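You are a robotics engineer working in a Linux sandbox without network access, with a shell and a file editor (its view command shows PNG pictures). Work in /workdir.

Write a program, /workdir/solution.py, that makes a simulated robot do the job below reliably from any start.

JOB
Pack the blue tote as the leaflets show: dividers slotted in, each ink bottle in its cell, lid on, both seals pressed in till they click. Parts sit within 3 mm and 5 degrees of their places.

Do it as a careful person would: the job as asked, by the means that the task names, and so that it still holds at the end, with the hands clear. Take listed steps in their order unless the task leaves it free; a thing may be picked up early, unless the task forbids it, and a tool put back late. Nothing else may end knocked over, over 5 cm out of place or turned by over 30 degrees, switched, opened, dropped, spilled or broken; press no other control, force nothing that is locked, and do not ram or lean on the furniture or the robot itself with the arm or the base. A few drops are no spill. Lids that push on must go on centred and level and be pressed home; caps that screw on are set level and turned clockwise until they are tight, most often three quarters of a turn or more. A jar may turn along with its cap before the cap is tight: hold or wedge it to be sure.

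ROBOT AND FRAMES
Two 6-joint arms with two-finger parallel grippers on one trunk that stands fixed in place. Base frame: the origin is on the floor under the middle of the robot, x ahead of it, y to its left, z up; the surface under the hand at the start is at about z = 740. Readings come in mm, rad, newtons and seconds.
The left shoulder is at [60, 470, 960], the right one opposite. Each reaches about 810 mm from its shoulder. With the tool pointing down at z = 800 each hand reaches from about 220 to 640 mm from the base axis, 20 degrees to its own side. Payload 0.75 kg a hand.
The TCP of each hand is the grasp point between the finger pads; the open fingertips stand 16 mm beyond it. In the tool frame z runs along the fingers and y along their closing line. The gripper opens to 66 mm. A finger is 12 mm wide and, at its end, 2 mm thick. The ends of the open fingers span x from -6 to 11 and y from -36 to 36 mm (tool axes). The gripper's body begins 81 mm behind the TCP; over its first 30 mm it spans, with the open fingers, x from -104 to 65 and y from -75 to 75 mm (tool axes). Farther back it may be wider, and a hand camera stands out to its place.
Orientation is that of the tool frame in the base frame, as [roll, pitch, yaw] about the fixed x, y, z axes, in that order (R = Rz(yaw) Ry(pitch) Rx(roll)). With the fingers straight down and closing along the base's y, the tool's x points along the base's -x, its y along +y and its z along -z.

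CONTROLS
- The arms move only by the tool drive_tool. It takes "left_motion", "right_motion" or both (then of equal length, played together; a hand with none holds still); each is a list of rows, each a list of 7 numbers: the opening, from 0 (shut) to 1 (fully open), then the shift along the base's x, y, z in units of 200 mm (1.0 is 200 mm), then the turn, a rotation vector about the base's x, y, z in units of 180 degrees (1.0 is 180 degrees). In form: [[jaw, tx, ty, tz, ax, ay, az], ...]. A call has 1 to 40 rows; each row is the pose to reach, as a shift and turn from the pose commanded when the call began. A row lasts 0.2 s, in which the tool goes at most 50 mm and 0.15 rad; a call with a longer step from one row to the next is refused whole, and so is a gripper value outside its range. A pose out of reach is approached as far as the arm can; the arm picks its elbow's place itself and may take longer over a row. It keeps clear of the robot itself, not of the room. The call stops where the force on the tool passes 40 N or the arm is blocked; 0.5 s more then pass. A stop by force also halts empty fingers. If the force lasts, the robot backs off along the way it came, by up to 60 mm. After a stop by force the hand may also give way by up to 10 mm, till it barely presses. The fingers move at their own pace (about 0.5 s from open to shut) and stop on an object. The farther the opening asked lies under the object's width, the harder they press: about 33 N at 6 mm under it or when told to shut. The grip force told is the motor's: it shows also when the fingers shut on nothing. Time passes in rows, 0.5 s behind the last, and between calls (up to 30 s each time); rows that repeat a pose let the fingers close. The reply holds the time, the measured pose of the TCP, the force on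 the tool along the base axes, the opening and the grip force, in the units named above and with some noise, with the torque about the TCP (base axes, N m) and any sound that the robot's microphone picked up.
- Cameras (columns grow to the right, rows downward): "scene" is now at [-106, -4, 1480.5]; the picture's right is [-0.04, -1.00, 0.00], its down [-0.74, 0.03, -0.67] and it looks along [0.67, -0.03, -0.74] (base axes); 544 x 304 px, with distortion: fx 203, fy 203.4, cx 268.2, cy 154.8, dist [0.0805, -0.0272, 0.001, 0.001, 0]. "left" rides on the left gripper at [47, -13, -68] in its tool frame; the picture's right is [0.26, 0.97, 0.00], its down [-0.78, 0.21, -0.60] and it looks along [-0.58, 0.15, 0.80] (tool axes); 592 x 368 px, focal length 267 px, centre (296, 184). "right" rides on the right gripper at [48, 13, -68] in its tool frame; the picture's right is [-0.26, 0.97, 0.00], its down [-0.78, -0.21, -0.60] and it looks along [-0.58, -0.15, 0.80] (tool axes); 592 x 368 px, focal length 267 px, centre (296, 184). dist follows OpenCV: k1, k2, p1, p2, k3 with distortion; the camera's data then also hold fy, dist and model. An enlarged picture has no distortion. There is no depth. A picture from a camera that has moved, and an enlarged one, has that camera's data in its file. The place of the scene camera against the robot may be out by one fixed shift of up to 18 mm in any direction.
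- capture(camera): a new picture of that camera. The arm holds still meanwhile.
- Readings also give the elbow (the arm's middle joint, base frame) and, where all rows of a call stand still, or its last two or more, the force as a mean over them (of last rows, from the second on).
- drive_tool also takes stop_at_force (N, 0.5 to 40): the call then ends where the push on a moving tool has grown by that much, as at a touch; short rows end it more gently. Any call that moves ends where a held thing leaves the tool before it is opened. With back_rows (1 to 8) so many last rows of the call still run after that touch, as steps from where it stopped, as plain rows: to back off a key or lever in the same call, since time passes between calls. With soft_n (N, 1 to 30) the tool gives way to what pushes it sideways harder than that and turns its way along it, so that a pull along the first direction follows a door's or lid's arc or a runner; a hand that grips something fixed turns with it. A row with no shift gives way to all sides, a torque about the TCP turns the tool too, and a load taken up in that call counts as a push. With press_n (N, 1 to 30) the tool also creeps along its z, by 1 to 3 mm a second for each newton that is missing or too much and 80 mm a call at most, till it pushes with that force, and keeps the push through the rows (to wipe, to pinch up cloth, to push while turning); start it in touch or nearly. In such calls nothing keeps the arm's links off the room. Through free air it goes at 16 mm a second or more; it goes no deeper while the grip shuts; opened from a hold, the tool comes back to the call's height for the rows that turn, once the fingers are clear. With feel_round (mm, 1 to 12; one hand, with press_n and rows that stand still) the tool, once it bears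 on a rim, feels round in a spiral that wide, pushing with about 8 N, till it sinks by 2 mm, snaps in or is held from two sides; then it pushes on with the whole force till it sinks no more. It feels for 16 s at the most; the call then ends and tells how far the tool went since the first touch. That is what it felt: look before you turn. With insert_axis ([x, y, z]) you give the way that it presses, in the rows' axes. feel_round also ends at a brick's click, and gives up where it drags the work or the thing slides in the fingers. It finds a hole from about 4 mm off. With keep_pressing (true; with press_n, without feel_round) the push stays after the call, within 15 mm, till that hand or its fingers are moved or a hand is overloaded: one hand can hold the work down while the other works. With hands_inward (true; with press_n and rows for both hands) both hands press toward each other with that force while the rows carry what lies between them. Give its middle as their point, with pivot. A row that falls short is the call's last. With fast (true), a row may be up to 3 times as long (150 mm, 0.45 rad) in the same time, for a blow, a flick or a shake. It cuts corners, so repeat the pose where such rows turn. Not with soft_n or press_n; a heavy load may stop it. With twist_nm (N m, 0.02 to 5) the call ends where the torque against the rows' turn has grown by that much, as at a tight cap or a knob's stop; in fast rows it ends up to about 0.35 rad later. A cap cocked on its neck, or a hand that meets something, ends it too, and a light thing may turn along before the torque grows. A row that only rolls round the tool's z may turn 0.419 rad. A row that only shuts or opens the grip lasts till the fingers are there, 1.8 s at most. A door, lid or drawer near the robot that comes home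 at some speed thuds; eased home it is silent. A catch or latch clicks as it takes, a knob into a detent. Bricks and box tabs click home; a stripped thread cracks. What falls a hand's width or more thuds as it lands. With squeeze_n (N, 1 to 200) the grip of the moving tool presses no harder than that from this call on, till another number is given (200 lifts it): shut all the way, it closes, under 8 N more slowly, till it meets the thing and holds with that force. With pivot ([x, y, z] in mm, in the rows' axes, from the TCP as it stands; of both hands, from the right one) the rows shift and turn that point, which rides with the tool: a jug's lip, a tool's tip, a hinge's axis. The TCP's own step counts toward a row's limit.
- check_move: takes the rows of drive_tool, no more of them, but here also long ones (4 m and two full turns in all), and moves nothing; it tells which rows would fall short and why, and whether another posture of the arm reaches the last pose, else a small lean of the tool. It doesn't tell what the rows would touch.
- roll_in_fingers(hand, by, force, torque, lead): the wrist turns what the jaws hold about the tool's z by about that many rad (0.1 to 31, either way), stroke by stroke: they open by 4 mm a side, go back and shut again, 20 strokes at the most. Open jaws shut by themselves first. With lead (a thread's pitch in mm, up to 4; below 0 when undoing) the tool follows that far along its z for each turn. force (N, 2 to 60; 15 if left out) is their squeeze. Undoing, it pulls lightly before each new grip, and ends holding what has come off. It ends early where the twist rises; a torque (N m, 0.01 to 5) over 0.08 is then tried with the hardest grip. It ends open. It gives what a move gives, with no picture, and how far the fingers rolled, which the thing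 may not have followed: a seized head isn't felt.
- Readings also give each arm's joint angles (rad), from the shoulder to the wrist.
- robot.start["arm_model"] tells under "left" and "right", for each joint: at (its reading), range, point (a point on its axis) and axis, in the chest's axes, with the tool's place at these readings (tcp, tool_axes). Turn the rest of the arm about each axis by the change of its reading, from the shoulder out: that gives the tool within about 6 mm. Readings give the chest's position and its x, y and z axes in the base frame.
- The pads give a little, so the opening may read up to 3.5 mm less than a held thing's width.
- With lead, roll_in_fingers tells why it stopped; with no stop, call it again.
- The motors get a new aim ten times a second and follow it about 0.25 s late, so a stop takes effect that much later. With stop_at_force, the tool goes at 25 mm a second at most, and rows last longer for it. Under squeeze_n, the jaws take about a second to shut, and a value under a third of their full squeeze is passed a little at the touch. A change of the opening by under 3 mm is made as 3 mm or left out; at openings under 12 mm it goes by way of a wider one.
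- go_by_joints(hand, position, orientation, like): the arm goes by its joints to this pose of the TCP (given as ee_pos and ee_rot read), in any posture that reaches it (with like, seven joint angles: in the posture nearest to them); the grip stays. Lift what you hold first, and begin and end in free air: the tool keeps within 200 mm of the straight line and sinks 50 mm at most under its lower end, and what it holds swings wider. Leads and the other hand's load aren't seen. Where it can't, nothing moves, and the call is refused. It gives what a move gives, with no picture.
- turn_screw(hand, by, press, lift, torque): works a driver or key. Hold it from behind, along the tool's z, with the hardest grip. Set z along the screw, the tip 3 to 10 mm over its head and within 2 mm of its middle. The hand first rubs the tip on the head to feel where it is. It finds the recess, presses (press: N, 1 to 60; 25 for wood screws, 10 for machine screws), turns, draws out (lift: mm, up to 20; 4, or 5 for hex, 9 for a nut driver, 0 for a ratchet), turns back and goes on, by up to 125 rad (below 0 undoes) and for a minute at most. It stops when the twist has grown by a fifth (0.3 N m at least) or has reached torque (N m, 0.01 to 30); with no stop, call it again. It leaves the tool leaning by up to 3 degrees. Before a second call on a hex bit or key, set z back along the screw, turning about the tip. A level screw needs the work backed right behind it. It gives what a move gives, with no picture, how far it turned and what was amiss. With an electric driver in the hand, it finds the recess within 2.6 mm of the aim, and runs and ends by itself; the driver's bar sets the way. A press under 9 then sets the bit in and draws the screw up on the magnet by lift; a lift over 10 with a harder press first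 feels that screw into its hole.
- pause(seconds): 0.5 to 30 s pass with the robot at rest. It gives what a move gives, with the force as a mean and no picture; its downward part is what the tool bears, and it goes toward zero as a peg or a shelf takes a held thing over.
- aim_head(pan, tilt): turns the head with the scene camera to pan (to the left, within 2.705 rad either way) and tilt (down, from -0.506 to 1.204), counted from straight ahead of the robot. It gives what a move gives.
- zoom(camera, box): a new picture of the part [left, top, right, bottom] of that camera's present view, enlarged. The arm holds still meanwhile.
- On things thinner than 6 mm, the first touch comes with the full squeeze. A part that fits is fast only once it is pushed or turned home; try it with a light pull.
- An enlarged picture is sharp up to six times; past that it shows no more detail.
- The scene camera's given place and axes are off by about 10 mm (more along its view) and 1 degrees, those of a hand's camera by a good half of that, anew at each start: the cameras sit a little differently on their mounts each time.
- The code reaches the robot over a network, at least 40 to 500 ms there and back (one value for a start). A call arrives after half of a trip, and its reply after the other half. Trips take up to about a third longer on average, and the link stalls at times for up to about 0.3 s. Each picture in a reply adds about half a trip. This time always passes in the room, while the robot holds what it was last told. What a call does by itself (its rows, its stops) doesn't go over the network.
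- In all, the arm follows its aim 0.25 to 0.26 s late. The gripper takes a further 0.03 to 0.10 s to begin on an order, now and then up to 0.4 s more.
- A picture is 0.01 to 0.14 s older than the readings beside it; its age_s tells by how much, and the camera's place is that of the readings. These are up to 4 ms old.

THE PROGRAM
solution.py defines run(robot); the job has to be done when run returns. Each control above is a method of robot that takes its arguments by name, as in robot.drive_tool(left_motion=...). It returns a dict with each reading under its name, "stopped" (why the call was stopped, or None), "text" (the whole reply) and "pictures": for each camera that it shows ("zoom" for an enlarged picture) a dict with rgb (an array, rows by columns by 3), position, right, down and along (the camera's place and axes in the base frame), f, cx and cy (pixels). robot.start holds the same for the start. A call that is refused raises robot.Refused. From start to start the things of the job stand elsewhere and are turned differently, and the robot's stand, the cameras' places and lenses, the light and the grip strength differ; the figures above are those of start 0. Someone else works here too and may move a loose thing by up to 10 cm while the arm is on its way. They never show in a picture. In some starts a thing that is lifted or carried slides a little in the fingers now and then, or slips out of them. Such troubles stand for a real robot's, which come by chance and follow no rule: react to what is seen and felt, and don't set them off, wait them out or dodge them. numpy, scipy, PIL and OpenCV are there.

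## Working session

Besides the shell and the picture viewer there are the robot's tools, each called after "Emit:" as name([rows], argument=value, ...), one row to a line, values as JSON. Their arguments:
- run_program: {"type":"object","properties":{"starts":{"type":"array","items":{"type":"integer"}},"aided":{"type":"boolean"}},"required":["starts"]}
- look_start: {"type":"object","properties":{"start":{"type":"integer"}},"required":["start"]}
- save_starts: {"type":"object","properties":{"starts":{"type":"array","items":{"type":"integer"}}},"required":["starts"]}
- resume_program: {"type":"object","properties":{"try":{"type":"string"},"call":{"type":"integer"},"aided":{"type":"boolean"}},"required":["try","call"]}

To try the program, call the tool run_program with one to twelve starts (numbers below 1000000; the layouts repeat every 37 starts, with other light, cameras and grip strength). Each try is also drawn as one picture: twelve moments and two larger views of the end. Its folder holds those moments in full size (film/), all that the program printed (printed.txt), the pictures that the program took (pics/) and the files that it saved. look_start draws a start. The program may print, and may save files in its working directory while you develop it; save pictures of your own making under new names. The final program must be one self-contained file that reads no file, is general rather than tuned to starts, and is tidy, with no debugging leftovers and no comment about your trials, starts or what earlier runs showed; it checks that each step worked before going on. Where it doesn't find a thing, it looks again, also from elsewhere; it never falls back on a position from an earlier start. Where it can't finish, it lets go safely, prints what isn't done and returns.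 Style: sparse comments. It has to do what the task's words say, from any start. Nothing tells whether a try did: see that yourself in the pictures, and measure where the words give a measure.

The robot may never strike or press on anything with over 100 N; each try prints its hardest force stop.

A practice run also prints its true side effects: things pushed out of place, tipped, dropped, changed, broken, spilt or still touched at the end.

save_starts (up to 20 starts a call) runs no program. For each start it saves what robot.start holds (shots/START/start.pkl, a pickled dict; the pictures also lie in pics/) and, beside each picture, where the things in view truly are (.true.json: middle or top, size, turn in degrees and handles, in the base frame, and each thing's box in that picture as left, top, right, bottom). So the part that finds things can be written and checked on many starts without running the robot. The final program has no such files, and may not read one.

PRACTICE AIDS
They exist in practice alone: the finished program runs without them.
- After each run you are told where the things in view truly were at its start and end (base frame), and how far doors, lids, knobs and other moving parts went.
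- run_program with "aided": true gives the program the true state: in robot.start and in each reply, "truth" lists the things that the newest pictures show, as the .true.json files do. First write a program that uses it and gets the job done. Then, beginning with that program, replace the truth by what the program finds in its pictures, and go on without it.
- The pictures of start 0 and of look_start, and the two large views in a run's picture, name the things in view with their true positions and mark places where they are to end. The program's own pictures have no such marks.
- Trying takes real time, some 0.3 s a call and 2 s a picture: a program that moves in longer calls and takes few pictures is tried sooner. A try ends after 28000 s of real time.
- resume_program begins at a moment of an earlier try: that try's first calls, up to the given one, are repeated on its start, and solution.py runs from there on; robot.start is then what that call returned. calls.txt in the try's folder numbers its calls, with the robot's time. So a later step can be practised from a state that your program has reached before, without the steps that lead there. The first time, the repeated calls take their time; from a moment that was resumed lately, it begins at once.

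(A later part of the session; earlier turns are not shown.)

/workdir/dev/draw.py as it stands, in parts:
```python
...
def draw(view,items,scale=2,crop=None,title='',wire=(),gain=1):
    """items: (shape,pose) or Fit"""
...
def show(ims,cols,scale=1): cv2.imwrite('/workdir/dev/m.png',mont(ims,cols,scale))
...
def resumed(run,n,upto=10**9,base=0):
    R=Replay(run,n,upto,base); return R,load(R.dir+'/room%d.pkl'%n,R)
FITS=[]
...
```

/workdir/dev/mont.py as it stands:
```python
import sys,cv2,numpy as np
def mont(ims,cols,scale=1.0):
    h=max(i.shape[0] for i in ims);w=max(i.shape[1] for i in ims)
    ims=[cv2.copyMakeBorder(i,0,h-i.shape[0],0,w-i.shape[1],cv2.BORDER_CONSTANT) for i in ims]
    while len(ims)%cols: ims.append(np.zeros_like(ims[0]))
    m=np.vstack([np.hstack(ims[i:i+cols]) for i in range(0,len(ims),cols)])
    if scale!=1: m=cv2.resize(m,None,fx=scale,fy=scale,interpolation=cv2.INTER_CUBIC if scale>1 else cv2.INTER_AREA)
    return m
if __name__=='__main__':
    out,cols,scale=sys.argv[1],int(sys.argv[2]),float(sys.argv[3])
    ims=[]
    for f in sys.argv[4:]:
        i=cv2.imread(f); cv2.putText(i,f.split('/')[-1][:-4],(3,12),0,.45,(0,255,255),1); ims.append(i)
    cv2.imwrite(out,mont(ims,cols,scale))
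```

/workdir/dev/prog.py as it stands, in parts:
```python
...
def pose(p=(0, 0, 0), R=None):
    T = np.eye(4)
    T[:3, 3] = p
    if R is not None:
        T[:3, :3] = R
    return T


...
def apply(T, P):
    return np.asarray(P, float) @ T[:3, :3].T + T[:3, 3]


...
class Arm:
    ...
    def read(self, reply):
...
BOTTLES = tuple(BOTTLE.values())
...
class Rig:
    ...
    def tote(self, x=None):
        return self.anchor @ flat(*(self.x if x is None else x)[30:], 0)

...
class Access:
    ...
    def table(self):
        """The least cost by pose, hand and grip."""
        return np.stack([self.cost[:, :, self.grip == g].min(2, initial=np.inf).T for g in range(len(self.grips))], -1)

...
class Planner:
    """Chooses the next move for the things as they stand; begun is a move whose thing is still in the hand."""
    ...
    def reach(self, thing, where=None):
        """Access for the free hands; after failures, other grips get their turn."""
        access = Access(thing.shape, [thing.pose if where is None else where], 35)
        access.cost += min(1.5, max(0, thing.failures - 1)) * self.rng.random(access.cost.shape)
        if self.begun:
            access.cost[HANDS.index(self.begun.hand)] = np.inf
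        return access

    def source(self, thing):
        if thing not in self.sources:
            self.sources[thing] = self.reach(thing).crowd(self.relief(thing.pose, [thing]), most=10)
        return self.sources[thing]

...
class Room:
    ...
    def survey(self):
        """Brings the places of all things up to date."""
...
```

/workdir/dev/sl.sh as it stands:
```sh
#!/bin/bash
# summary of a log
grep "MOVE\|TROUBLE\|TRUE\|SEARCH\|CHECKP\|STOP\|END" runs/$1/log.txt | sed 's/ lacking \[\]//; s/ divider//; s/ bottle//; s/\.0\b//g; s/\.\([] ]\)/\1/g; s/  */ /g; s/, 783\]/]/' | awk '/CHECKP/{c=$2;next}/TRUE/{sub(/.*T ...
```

View /workdir/dev/m.png

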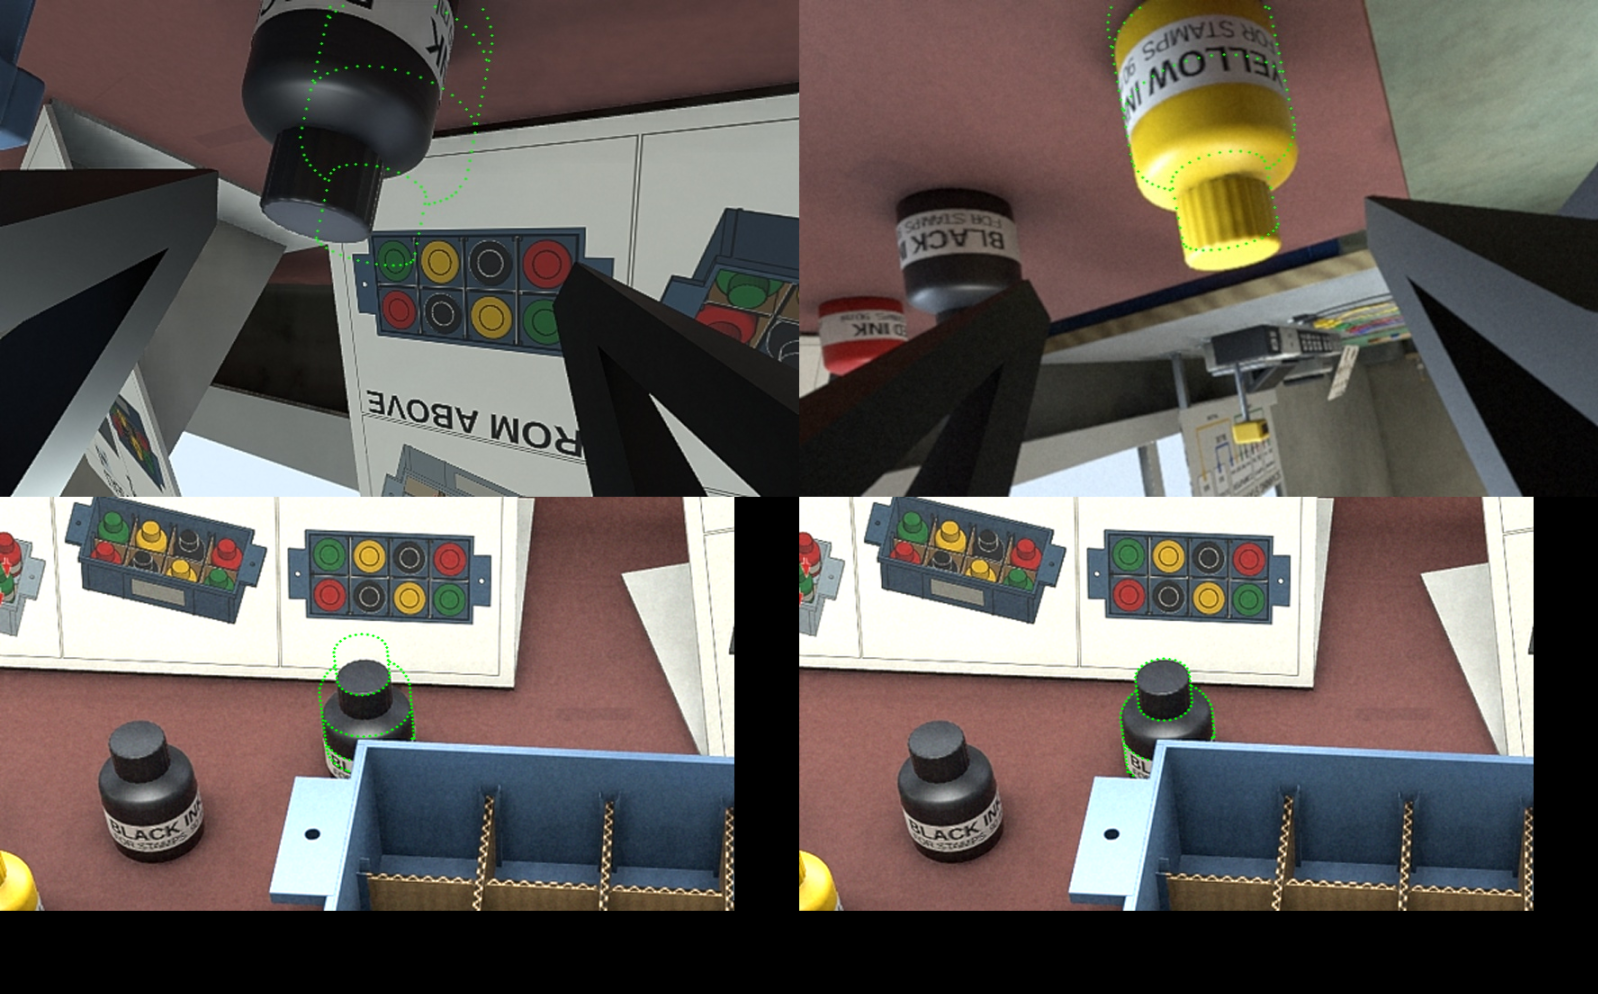

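```bash
cd /workdir && cat > /tmp/a2.py <<'EOF'
exec(open('/workdir/dev/draw.py').read())
R,room=resumed('037_start403',678); FITS.clear(); room.survey()
for t in room.things:
    if t.place is None and t.shape in BOTTLES: print(t.name,t.pose[:3,3],t.pose[:3,2],apply(inv(room.tote.pose),t.pose[:3,3]))
ims=[]
for f in FITS:
    if f.shape in BOTTLES: print(f.shape.name,f.share,f.count,f.prior[:3,3],f.pose[:3,3],f.pose[:3,2]); ims.append(draw(f.views[0],[f],1,gain=1.5))
P=Planner(room.things,room.table)
print([t.name for t in P.strays])
for t in P.strays: print(P.source(t).table(), P.reach(t).table())
show(ims[:4]+ims[-2:],3,0.9)
EOF
python /tmp/a2.py
```

```text
green bottle [543.81 224.93 739.8 ] [-0.  0.  1.] [189.09 -18.53  -0.63]
red bottle [512.42 406.36 739.74] [-0. -0.  1.] [364.02  38.88  -0.9 ]
black bottle [366.66 468.55 739.61] [-0. -0.  1.] [404.37 192.13  -1.21]
yellow bottle [494.98   3.79 770.19] [-0.95  0.31  0.  ] [-36.79  -2.33  29.93]
yellow bottle 0.43103448275862066 25 [478.   10.  744.4] [478.3   10.25 744.4 ] [0. 0. 1.]
yellow bottle 0.43243243243243246 16 [448.   10.  770.4] [433.31  16.34 770.35] [ 0.98 -0.21 -0.  ]
yellow bottle 0.358974358974359 14 [452.02  -5.   770.4 ] [453.57   2.98 770.37] [ 0.86  0.51 -0.  ]
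yellow bottle 0.5405405405405406 20 [463.   -15.98 770.4 ] [463.24  -0.64 770.4 ] [ 0.52  0.85 -0.  ]
yellow bottle 0.5641025641025641 22 [463.24  -0.64 770.4 ] [459.     0.47 770.18] [ 0.57  0.82 -0.  ]
yellow bottle 0.25 10 [478.  -20.  770.4] [480.62 -33.02 770.42] [-0.05  1.    0.  ]
yellow bottle 0.26666666666666666 12 [493.   -15.98 770.4 ] [503.6   -7.8  770.41] [-0.75  0.66 -0.  ]
yellow bottle 0.46774193548387094 29 [503.98  -5.   770.4 ] [487.83   7.4  770.42] [-0.93  0.37 -0.  ]
yellow bottle 0.5526315789473685 21 [508.   10.  770.4] [495.05   4.12 770.28] [-0.95  0.3   0.  ]
yellow bottle 0.5526315789473685 21 [495.05   4.12 770.28] [494.98   3.79 770.19] [-0.95  0.31  0.  ]
yellow bottle 0.45714285714285713 16 [503.98  25.   770.4 ] [494.16  20.37 770.36] [-0.89 -0.45 -0.  ]
yellow bottle 0.4375 14 [493.    35.98 770.4 ] [491.57  29.12 770.34] [-0.71 -0.7   0.  ]
yellow bottle 0.35 14 [478.   40.  770.4] [483.96  49.52 770.39] [-0.22 -0.98 -0.  ]
yellow bottle 0.30434782608695654 14 [463.    35.98 770.4 ] [455.08  25.4  770.41] [ 0.44 -0.9  -0.  ]
yellow bottle 0.3076923076923077 16 [452.02  25.   770.4 ] [454.85  19.18 770.42] [ 0.89 -0.45 -0.  ]
yellow bottle 0.1897810218978102 26 [ 322. -194.  740.] [ 335.51 -189.9   740.01] [0. 0. 1.]
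yellow bottle 0.1597222222222222 23 [ 292. -194.  766.] [ 285.94 -190.83  765.98] [ 1.  -0.1 -0. ]
yellow bottle 0.11594202898550725 16 [ 296.02 -209.    766.  ] [ 307.21 -226.67  766.02] [ 0.9   0.44 -0.  ]
yellow bottle 0.2054794520547945 30 [ 307.   -219.98  766.  ] [ 330.75 -213.23  766.01] [ 0.07  1.   -0.  ]
yellow bottle 0.21333333333333335 32 [ 322. -224.  766.] [ 332.77 -213.59  765.98] [-0.07  1.    0.  ]
yellow bottle 0.14864864864864866 22 [ 337.   -219.98  766.  ] [ 331.57 -209.4   766.  ] [-0.36  0.93 -0.  ]
yellow bottle 0.10666666666666667 16 [ 347.98 -209.    766.  ] [ 362.14 -202.7   766.03] [-0.87  0.5  -0.  ]
yellow bottle 0.19463087248322147 29 [ 352. -194.  766.] [ 348.14 -194.    765.99] [-1.    0.01 -0.  ]
yellow bottle 0.11842105263157894 18 [ 347.98 -179.    766.  ] [ 346.05 -173.68  766.01] [-0.84 -0.55  0.  ]
yellow bottle 0.1095890410958904 16 [ 337.   -168.02  766.  ] [ 336.81 -166.2   766.  ] [-0.5  -0.86 -0.  ]
yellow bottle 0.1456953642384106 22 [ 322. -164.  766.] [ 328.21 -168.49  766.01] [ 0.13 -0.99 -0.  ]
yellow bottle 0.1527777777777778 22 [ 307.   -168.02  766.  ] [ 322.33 -165.08  766.02] [ 0.37 -0.93  0.  ]
yellow bottle 0.08571428571428572 12 [ 296.02 -179.    766.  ] [ 293.08 -179.77  765.99] [ 0.93 -0.37 -0.  ]
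yellow bottle 0.26229508196721313 32 [306.  76. 740.] [326.32  71.05 740.04] [ 0. -0.  1.]
yellow bottle 0.17123287671232876 25 [276.  76. 766.] [268.07  72.26 766.  ] [ 1.   -0.01  0.  ]
yellow bottle 0.1875 27 [280.02  61.   766.  ] [289.79  81.3  766.02] [ 0.95  0.3  -0.  ]
yellow bottle 0.17857142857142858 25 [291.    50.02 766.  ] [287.32  61.69 766.02] [0.54 0.84 0.  ]
yellow bottle 0.24285714285714285 34 [306.  46. 766.] [312.56  44.17 766.01] [0.03 1.   0.  ]
yellow bottle 0.15714285714285714 22 [321.    50.02 766.  ] [334.19  57.07 766.03] [-0.43  0.9   0.  ]
yellow bottle 0.16666666666666666 24 [331.98  61.   766.  ] [338.33  80.49 766.02] [-0.95  0.32 -0.  ]
yellow bottle 0.19148936170212766 27 [336.  76. 766.] [361.36  82.29 766.06] [-1.    0.03  0.  ]
yellow bottle 0.15333333333333332 23 [331.98  91.   766.  ] [324.44  93.55 766.  ] [-0.81 -0.59  0.  ]
yellow bottle 0.16541353383458646 22 [321.   101.98 766.  ] [350.43 116.3  766.08] [-0.55 -0.83 -0.  ]
yellow bottle 0.34074074074074073 46 [306. 106. 766.] [328.23 125.85 766.08] [-0.05 -1.   -0.  ]
yellow bottle 0.25 36 [291.   101.98 766.  ] [322.58 113.89 766.06] [ 0.13 -0.99 -0.  ]
yellow bottle 0.1780821917808219 26 [280.02  91.   766.  ] [269.9   95.71 766.  ] [ 0.94 -0.34  0.  ]
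yellow bottle 0.2109375 27 [ 300. -104.  740.] [ 319.62 -110.24  740.01] [-0. -0.  1.]
yellow bottle 0.15714285714285714 22 [ 270. -104.  766.] [ 260.44 -104.34  765.99] [ 1.   -0.04  0.  ]
yellow bottle 0.1095890410958904 16 [ 274.02 -119.    766.  ] [ 256.98 -125.37  765.96] [ 0.92  0.39 -0.  ]
yellow bottle 0.13513513513513514 20 [ 285.   -129.98  766.  ] [ 277.57 -119.79  765.96] [0.49 0.87 0.  ]
yellow bottle 0.20270270270270271 30 [ 300. -134.  766.] [ 316.86 -140.58  766.01] [-0.06  1.    0.  ]
yellow bottle 0.2602739726027397 38 [ 315.   -129.98  766.  ] [ 320.39 -132.34  766.03] [-0.  1. -0.]
yellow bottle 0.16666666666666666 25 [ 325.98 -119.    766.  ] [ 324.78 -115.97  766.  ] [-0.84  0.54  0.  ]
yellow bottle 0.1610738255033557 24 [ 330. -104.  766.] [ 333.3  -118.9   766.02] [-1.    0.08 -0.  ]
yellow bottle 0.13815789473684212 21 [325.98 -89.   766.  ] [325.2  -87.48 766.01] [-0.87 -0.49  0.  ]
yellow bottle 0.17088607594936708 27 [315.   -78.02 766.  ] [325.43 -86.09 766.03] [-0.32 -0.95  0.  ]
yellow bottle 0.3157894736842105 42 [300. -74. 766.] [321.32 -77.75 766.04] [-0.03 -1.   -0.  ]
yellow bottle 0.16901408450704225 24 [285.   -78.02 766.  ] [301.54 -78.94 766.05] [ 0.49 -0.87  0.  ]
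yellow bottle 0.16901408450704225 24 [274.02 -89.   766.  ] [258.28 -89.97 765.98] [ 0.91 -0.41 -0.  ]
yellow bottle 0.144 18 [310. 132. 740.] [329.72 133.61 740.01] [-0. -0.  1.]
yellow bottle 0.2054794520547945 30 [280. 132. 766.] [270.94 132.55 765.96] [ 1.    0.02 -0.  ]
yellow bottle 0.1597222222222222 23 [284.02 117.   766.  ] [268.38 118.91 765.96] [0.93 0.37 0.  ]
yellow bottle 0.18115942028985507 25 [295.   106.02 766.  ] [307.47 105.51 766.04] [0.49 0.87 0.  ]
yellow bottle 0.25190839694656486 33 [310. 102. 766.] [326.75 103.53 766.03] [ 0.03  1.   -0.  ]
yellow bottle 0.18382352941176472 25 [325.   106.02 766.  ] [313.49 103.24 766.01] [-0.03  1.    0.  ]
yellow bottle 0.10666666666666667 16 [335.98 117.   766.  ] [329.05 111.35 766.01] [-0.8   0.61 -0.  ]
yellow bottle 0.17763157894736842 27 [340. 132. 766.] [340.47 132.16 765.99] [-1.    0.03 -0.  ]
yellow bottle 0.15333333333333332 23 [335.98 147.   766.  ] [331.69 142.15 765.99] [-0.86 -0.51 -0.  ]
yellow bottle 0.2119205298013245 32 [325.   157.98 766.  ] [328.49 153.66 766.01] [-0.23 -0.97  0.  ]
yellow bottle 0.21232876712328766 31 [310. 162. 766.] [322.52 164.08 766.03] [-0.13 -0.99 -0.  ]
yellow bottle 0.19745222929936307 31 [295.   157.98 766.  ] [321.78 167.46 766.03] [ 0.25 -0.97 -0.  ]
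yellow bottle 0.10273972602739725 15 [284.02 147.   766.  ] [268.29 138.17 765.98] [ 0.99 -0.16  0.  ]
['yellow bottle']
[[[inf inf inf inf inf inf inf inf inf inf inf inf inf inf inf inf inf inf inf inf]
  [inf inf inf inf inf inf inf inf inf inf inf inf inf inf inf inf inf inf inf inf]]] [[[ inf  inf  inf 0.97 0.75 0.96 0.76 0.95 0.78 0.93 0.8  0.88 0.84 0.85 0.94 0.89 1.12 1.02 1.38 1.24]
  [ inf  inf  inf  inf  inf  inf  inf  inf  inf  inf  inf  inf  inf  inf 4.77 4.71 5.16  inf  inf  inf]]]
```

View /workdir/dev/m.png

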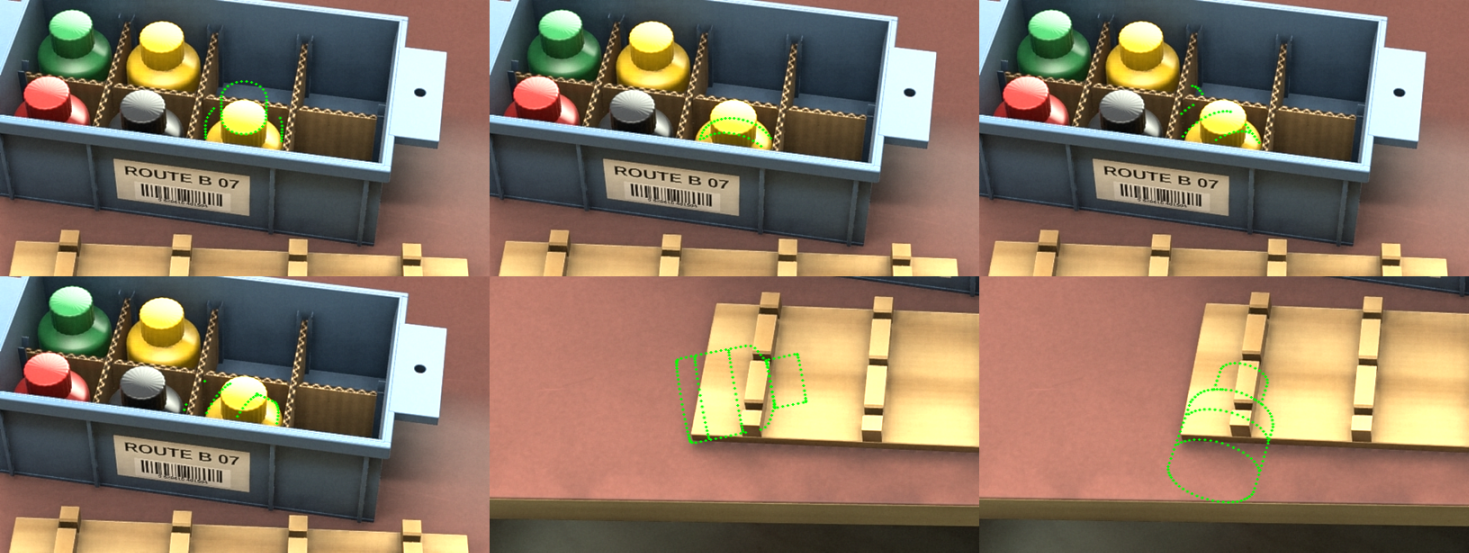

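```bash
cd /workdir && for s in 388 393 397 404; do echo "== $s"; dev/sl.sh 037_start$s | cut -c1-150; done
```

```text
== 388

45 MOVE right PUSH seal [ 224 -231] by [33 34 0] cpu 15 => [-0.2 51 0.7] tilt 91 yaw 30 tote [481, -73] 89
86 MOVE right long [348 39]->[479 -69] place 0 cost 0.3 tilt 17,17 cpu 10 => [-1 -0 0] tilt 0 yaw 0 tote [481, -72] 89
134 MOVE right short [303 -35]->[ 478 -133] place 3 cost 0.1 tilt 8,8 cpu 2 => [-0 0.9 0 ] tilt 0 yaw 0 tote [481, -72] 89
184 MOVE right short [284 124]->[478 -68] place 1 cost 1.8 tilt 9,8 cpu 2 => [0 0 0] tilt 0 yaw 0 tote [481, -72] 89
239 MOVE right short [319 119]->[479 -4] place 2 cost 3.1 tilt 17,17 cpu 2 => [0 0.1 0 ] tilt 0 yaw 0 tote [481, -73] 89
295 MOVE right tote [478 -69]->[460 0] place None cost 0.4 tilt 0,0 cpu 1 => [ 2 -4 0] tilt 0 yaw 0 tote [462, -4] 81
326 MOVE left black [439 276]->[432 37] place 9 cost 0.2 tilt 17,16 cpu 2 => [ 0.5 -1 -0.3] tilt 0 yaw -5 tote [462, -4] 81
374 MOVE left red [358 276]->[441 100] place 11 cost 0.4 tilt 0,0 cpu 2 => [-0.2 -1.1 -0.3] tilt 0 yaw -18 tote [462, -4] 81
425 MOVE left yellow [608 168]->[496 27] place 6 cost 0.5 tilt 31,30 cpu 1 => [ 1.6 -0.7 -0.3] tilt 0 yaw -33 tote [462, -4] 81
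471 MOVE left green [570 461]->[505 91] place 4 cost 0.5 tilt 17,16 cpu 1
471 TROUBLE the green is not where it was
485 MOVE left green [487 490]->[505 91] place 4 cost 0.5 tilt 17,16 cpu 2 => [ 0.9 -0.7 -0.3] tilt 0 yaw -12 tote [462, -4] 81
542 MOVE left yellow [330 467]->[422 -27] place 7 cost 0.9 tilt 30,30 cpu 1 => [ 0.5 -0 -0.3] tilt 0 yaw 12 tote [462, -4] 81
591 MOVE left black [444 184]->[487 -36] place 8 cost 1.1 tilt 31,30 cpu 1
591 TROUBLE the black is not seen in the hand
632 MOVE left black [350 269]->[487 -41] place 8 cost 0.8 tilt 45,30 cpu 0 => [-0.2 -0.9 -0.3] tilt 0 yaw 31 tote [463, -9] 81
673 MOVE left red [425 408]->[ 478 -105] place 10 cost 2.4 tilt 39,39 cpu 1 => [-0.6 -0.1 -0.3] tilt 0 yaw -22 tote [463, -9] 81
722 MOVE left green [621 65]->[413 -95] place 5 cost 4.8 tilt 31,30 cpu 1 => [ 1.2 -0 -0.3] tilt 0 yaw -28 tote [463, -9] 81
768 MOVE right lid [ 425 -425]->[460 -5] place 12 cost 0.6 tilt 27,26 cpu 4 => [-1.1 0.8 0 ] tilt 0 yaw 0 tote [463, -9] 81
822 MOVE right seal [ 221 -173]->[ 437 -151] place 14 cost 1.6 tilt 30,60 cpu 1 => [0 1 0] tilt 0 yaw 36 tote [463, -9] 81
877 MOVE right seal [ 332 -141]->[ 285 -167] place None cost 9.2 tilt 29,29 cpu 1 => [-1 -3 0] tilt 91 yaw 3 tote [464, -9] 81
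916 MOVE left seal [ 283 -168]->[483 141] place 13 cost 2.4 tilt 30,60 cpu 1 => [0.6 1.1 0 ] tilt 0 yaw -24 tote [464, -9] 81
916 END 0 1620.3 cpu 103.170689982
== 393

42 MOVE left tote [500 78]->[480 100] place None cost 0.5 tilt 9,8 cpu 22 => [-6 -5 0] tilt 0 yaw 0 tote [474, 95] 89
92 MOVE left long [378 59]->[477 101] place 0 cost 0.8 tilt 9,8 cpu 1
92 TROUBLE the tote is not where it was
153 MOVE left long [388 291]->[478 41] place 0 cost 0.8 tilt 57,9 cpu 2 => [-1 0 0] tilt 0 yaw 0 tote [476, 34] 90
197 MOVE left tote [480 40]->[480 100] place None cost 0 tilt 0,0 cpu 2 => [-2 -4 0] tilt 0 yaw 0 tote [478, 96] 89
228 MOVE left short [302 133]->[482 166] place 2 cost 0.2 tilt 9,8 cpu 1 => [ 0 -0.9 0 ] tilt 0 yaw 0 tote [478, 96] 89
282 MOVE left short [339 135]->[481 102] place 1 cost 0.3 tilt 0,0 cpu 1 => [ 0 -1 0] tilt 0 yaw 0 tote [477, 97] 89
345 MOVE left short [344 -21]->[480 39] place 3 cost 1.3 tilt 9,8 cpu 2 => [-0 -0.1 0 ] tilt 0 yaw 0 tote [478, 95] 89
404 MOVE left black [558 450]->[449 133] place 9 cost 0 tilt 0,0 cpu 2 => [ 0.4 0.1 -0.3] tilt 0 yaw 6 tote [478, 95] 89
460 MOVE left red [421 295]->[449 198] place 11 cost 0 tilt 8,9 cpu 2 => [-0.1 0.2 -0.3] tilt 0 yaw -33 tote [478, 95] 89
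510 MOVE left yellow [339 494]->[449 69] place 7 cost 0.1 tilt 9,8 cpu 1 => [ 0.4 -0 -0.3] tilt 0 yaw 23 tote [478, 95] 89
556 MOVE left green [522 320]->[514 198] place 4 cost 0.1 tilt 8,8 cpu 1 => [ 0.1 -0.8 -0.3] tilt 0 yaw -10 tote [478, 95] 89
605 MOVE left yellow [600 354]->[514 133] place 6 cost 0.1 tilt 17,16 cpu 1
605  STOP 627 stopped in row 9 (left hand): the held thing left the tool; the commanded pose is now the measured o
605 TROUBLE the arm was stopped
633 MOVE left yellow [608 378]->[514 133] place 6 cost 0.1 tilt 17,16 cpu 2 => [ 0.6 -0.9 -0.3] tilt 0 yaw -43 tote [478, 95] 89
682 MOVE left black [322 380]->[514 69] place 8 cost 0.5 tilt 23,23 cpu 1 => [ 0.6 -1.1 -0.3] tilt 0 yaw 38 tote [478, 95] 89
731 MOVE left green [454 413]->[449 5] place 5 cost 0.9 tilt 17,16 cpu 2
731  STOP 753 stopped in row 8 (left hand): the held thing left the tool; the commanded pose is now the measured o
731 TROUBLE the arm was stopped
759 MOVE left green [447 400]->[449 5] place 5 cost 0.9 tilt 17,16 cpu 3 => [-0.1 -0.2 -0.3] tilt 0 yaw 4 tote [478, 95] 89
817 MOVE left red [625 151]->[514 5] place 10 cost 1 tilt 30,30 cpu 1 => [ 0.1 -1.2 -0.3] tilt 0 yaw 8 tote [478, 95] 89
870 MOVE right lid [ 459 -286]->[482 101] place 12 cost 5 tilt 44,45 cpu 3 => [-0 1 0] tilt 0 yaw 0 tote [478, 95] 89
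918 MOVE right seal [ 621 -143]->[481 -46] place 14 cost 2 tilt 30,60 cpu 1 => [-0 -0.6 0 ] tilt 0 yaw 17 tote [478, 95] 89
972 MOVE right seal [ 491 -161]->[481 -16] place None cost 8.5 tilt 29,29 cpu 1 => [-9.5 -6.4 -0.4] tilt 91 yaw -2 tote [478, 95] 89
1004 MOVE left seal [476 -16]->[481 249] place 13 cost 2.8 tilt 30,60 cpu 1 => [ 0 -0.4 0 ] tilt 0 yaw 34 tote [478, 95] 89
1004 END 0 1793.5 cpu 105.322661552
== 397

43 SEARCH ['black', 'short'] -> []
43 MOVE left long [410 50]->[521 33] place 0 cost 2.1 tilt 9,9 cpu 24 => [-1 0.1 0 ] tilt 0 yaw 0 tote [516, 34] -85
130 MOVE left short [334 134]->[515 97] place 2 cost 0.8 tilt 8,8 cpu 3 => [ 0.2 -0.6 0 ] tilt 0 yaw 0 tote [516, 33] -85
181 MOVE right short [370 -30]->[526 -31] place 3 cost 3 tilt 18,17 cpu 2 => [-0.2 0.6 0 ] tilt 0 yaw 0 tote [516, 33] -85
230 MOVE left short [369 127]->[521 32] place 1 cost 3.4 tilt 17,17 cpu 2 => [0 0 0] tilt 0 yaw 0 tote [517, 30] -85
309 MOVE left tote [522 30]->[520 60] place None cost 0.3 tilt 18,17 cpu 2 => [-5 1 0] tilt 0 yaw 0 tote [515, 61] -97
342 MOVE left black [383 269]->[491 97] place 9 cost 0.2 tilt 17,16 cpu 1 => [ 0.2 0.7 -0.3] tilt 0 yaw 39 tote [515, 61] -97
394 MOVE left yellow [517 392]->[483 33] place 7 cost 0.4 tilt 24,23 cpu 2 => [ 0.7 0.9 -0.3] tilt 0 yaw 39 tote [515, 61] -97
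435 MOVE left red [489 488]->[500 161] place 11 cost 0.5 tilt 17,16 cpu 2 => [-0.8 0.4 -0.3] tilt 0 yaw -29 tote [514, 62] -97
485 MOVE left yellow [427 361]->[555 89] place 6 cost 0.6 tilt 24,23 cpu 2 => [ 0.1 1.2 -0.3] tilt 0 yaw 19 tote [514, 62] -97
528 MOVE left green [640 477]->[563 153] place 4 cost 0.7 tilt 31,30 cpu 1 => [-0.7 -1.1 -0.3] tilt 0 yaw -7 tote [514, 62] -97
589 MOVE left red [532 303]->[539 -38] place 10 cost 1.9 tilt 39,39 cpu 1 => [-0.3 0.5 -0.3] tilt 0 yaw 7 tote [514, 62] -97
631 MOVE left green [389 453]->[475 -30] place 5 cost 2.3 tilt 30,30 cpu 1 => [-0.3 1 -0.3] tilt 0 yaw -41 tote [514, 62] -97
691 MOVE right seal [ 556 -179]->[ 438 -285] place None cost 8.7 tilt 14,14 cpu 1 => [-3 4 0] tilt 91 yaw 3 tote [514, 62] -97
725 MOVE right tote [519 61]->[520 -20] place None cost 0.3 tilt 17,18 cpu 1 => [-3 -2 0] tilt 0 yaw 0 tote [517, -22] -83
755 MOVE left tote [522 -23]->[520 140] place None cost 0.1 tilt 8,8 cpu 2 => [-3 3 0] tilt 0 yaw 0 tote [517, 143] -97
786 MOVE left black [669 92]->[551 107] place 8 cost 5.7 tilt 40,39 cpu 1 => [-0.3 0.3 -0.3] tilt 0 yaw -41 tote [517, 143] -97
839 TROUBLE audit green True
839 TROUBLE audit green True
839 TROUBLE audit red True
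839 MOVE left green [570 234]->[566 234] place 4 cost 0.9 tilt 23,23 cpu 4 => [-0.9 0.9 -0.3] tilt 0 yaw -22 tote [518, 143] -97
894 MOVE left red [546 40]->[543 43] place 10 cost 0.9 tilt 30,30 cpu 1 => [-0.2 -0.5 -0.3] tilt 0 yaw 23 tote [518, 143] -97
944 MOVE left green [479 48]->[479 51] place 5 cost 2.4 tilt 30,30 cpu 1 => [-1.2 -0.2 -0.3] tilt 0 yaw -40 tote [518, 143] -97
992 MOVE right tote [523 142]->[530 -80] place None cost 2.9 tilt 35,36 cpu 5 => [-3 -2 0] tilt 0 yaw 0 tote [527, -82] -90
1030 TROUBLE audit green True
1030 TROUBLE audit green True
1030 TROUBLE audit yellow True
1030 TROUBLE audit red True
1030 TROUBLE audit red True
1030 TROUBLE audit black True
1030 TROUBLE audit black True
1030 MOVE right black [ 565 -112]->[ 564 -115] place 8 cost 0.8 tilt 23,23 cpu 3 => [ 0 -0.5 -0.3] tilt 0 yaw -10 tote [527, -82] -90
1086 MOVE right green [ 497 -177]->[ 499 -179] place 5 cost 0.9 tilt 17,17 cpu 1 => [-0.5 0.5 -0.3] tilt 0 yaw 2 tote [527, -82] -90
1139 MOVE right yellow [566 -47]->[565 -51] place 6 cost 1.4 tilt 30,30 cpu 1 => [-1 -0.5 -0.3] tilt 0 yaw 34 tote [527, -82] -90
1201 MOVE right red [ 569 -176]->[ 564 -179] place 10 cost 1.6 tilt 16,16 cpu 1 => [-1.5 0.5 -0.3] tilt 0 yaw -6 tote [527, -82] -90
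1256 MOVE right green [567 17]->[565 14] place 4 cost 3.2 tilt 39,39 cpu 2 => [-0.5 -0.5 -0.3] tilt 0 yaw -6 tote [527, -82] -90
1316 MOVE right red [504 17]->[500 14] place 11 cost 5 tilt 30,30 cpu 2 => [-0.5 0.5 -0.3] tilt 0 yaw -17 tote [527, -82] -90
1377 MOVE right black [502 -46]->[ 410 -240] place None cost 4.9 tilt 17,17 cpu 2 => [-5 0 -0.3] tilt 0 yaw -39 tote [527, -82] -90
1412 MOVE right black [ 411 -241]->[499 -51] place 9 cost 0.5 tilt 24,23 cpu 1 => [ 0 0.5 -0.3] tilt 0 yaw 6 tote [527, -82] -90
1458 MOVE right lid [ 530 -395]->[532 -83] place 12 cost 0.9 tilt 26,26 cpu 5 => [-1 -1 0] tilt 0 yaw 0 tote [527, -82] -90
1511 MOVE right seal [ 440 -282]->[ 444 -339] place None cost 9.4 tilt 20,4 cpu 1 => [-4.8 -1.2 0 ] tilt 91 yaw 44 tote [527, -82] -90
1542 MOVE right seal [ 444 -342]->[ 532 -230] place 14 cost 2 tilt 30,59 cpu 1 => [0 0 0] tilt 0 yaw -17 tote [528, -83] -90
1591 MOVE right seal [ 407 -114]->[ 336 -231] place None cost 9.7 tilt 0,0 cpu 1 => [-5.2 1.2 0 ] tilt 91 yaw 36 tote [528, -83] -90
1626 MOVE right seal [ 336 -230]->[533 63] place 13 cost 2.6 tilt 30,59 cpu 1 => [0 0 0] tilt 0 yaw 34 tote [528, -82] -90
1626 END 0 2554.7 cpu 162.442274225
== 404

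42 MOVE right seal [ 424 -230]->[ 390 -403] place None cost 8.8 tilt 14,14 cpu 28
42 TROUBLE the seal is not between the fingers
87 MOVE right tote [ 534 -151]->[ 500 -160] place None cost 0.1 tilt 0,0 cpu 5 => [ 4 -3 0] tilt 0 yaw 0 tote [504, -163] -82
120 MOVE right long [ 379 -155]->[ 499 -164] place 0 cost 0.1 tilt 0,0 cpu 1 => [0.1 1 0 ] tilt 0 yaw 0 tote [504, -163] -82
166 MOVE right seal [ 422 -326]->[ 438 -425] place None cost 8.3 tilt 10,4 cpu 2 => [6 3 0] tilt 91 yaw 37 tote [504, -163] -82
202 MOVE right short [310 -69]->[ 507 -228] place 3 cost 0.1 tilt 9,8 cpu 2 => [ 0.5 -0.3 0 ] tilt 0 yaw 1 tote [503, -164] -83
258 MOVE right short [347 -71]->[ 498 -164] place 1 cost 0.2 tilt 9,8 cpu 2 => [ 1 -0.1 0 ] tilt 0 yaw 1 tote [504, -164] -83
316 MOVE right short [ 340 -228]->[ 490 -101] place 2 cost 0.5 tilt 17,17 cpu 2 => [-0.5 0.3 0 ] tilt 0 yaw 1 tote [504, -163] -83
368 MOVE right green [336 75]->[519 -64] place 4 cost 0.3 tilt 24,23 cpu 2 => [ 0.2 -0.5 -0.3] tilt 0 yaw 31 tote [504, -163] -83
421 MOVE right green [430 82]->[ 479 -264] place 5 cost 1.1 tilt 31,31 cpu 3 => [-0.3 -0.5 -0.3] tilt 0 yaw -11 tote [504, -163] -83
481 MOVE right yellow [319 207]->[ 527 -128] place 6 cost 2.5 tilt 47,47 cpu 2
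481 TROUBLE the yellow is not where it was
492 MOVE right yellow [319 207]->[ 527 -128] place 6 cost 2.5 tilt 48,47 cpu 1
492 TROUBLE the yellow is not where it was
504 MOVE right yellow [319 207]->[ 527 -128] place 6 cost 3 tilt 48,47 cpu 1
504 TROUBLE the yellow is not where it was
516 MOVE right yellow [319 207]->[ 527 -128] place 6 cost 3.1 tilt 48,47 cpu 1
516 TROUBLE the yellow is not where it was
528 MOVE right yellow [319 207]->[ 527 -128] place 6 cost 2.9 tilt 48,47 cpu 1
528 TROUBLE the yellow is not where it was
```

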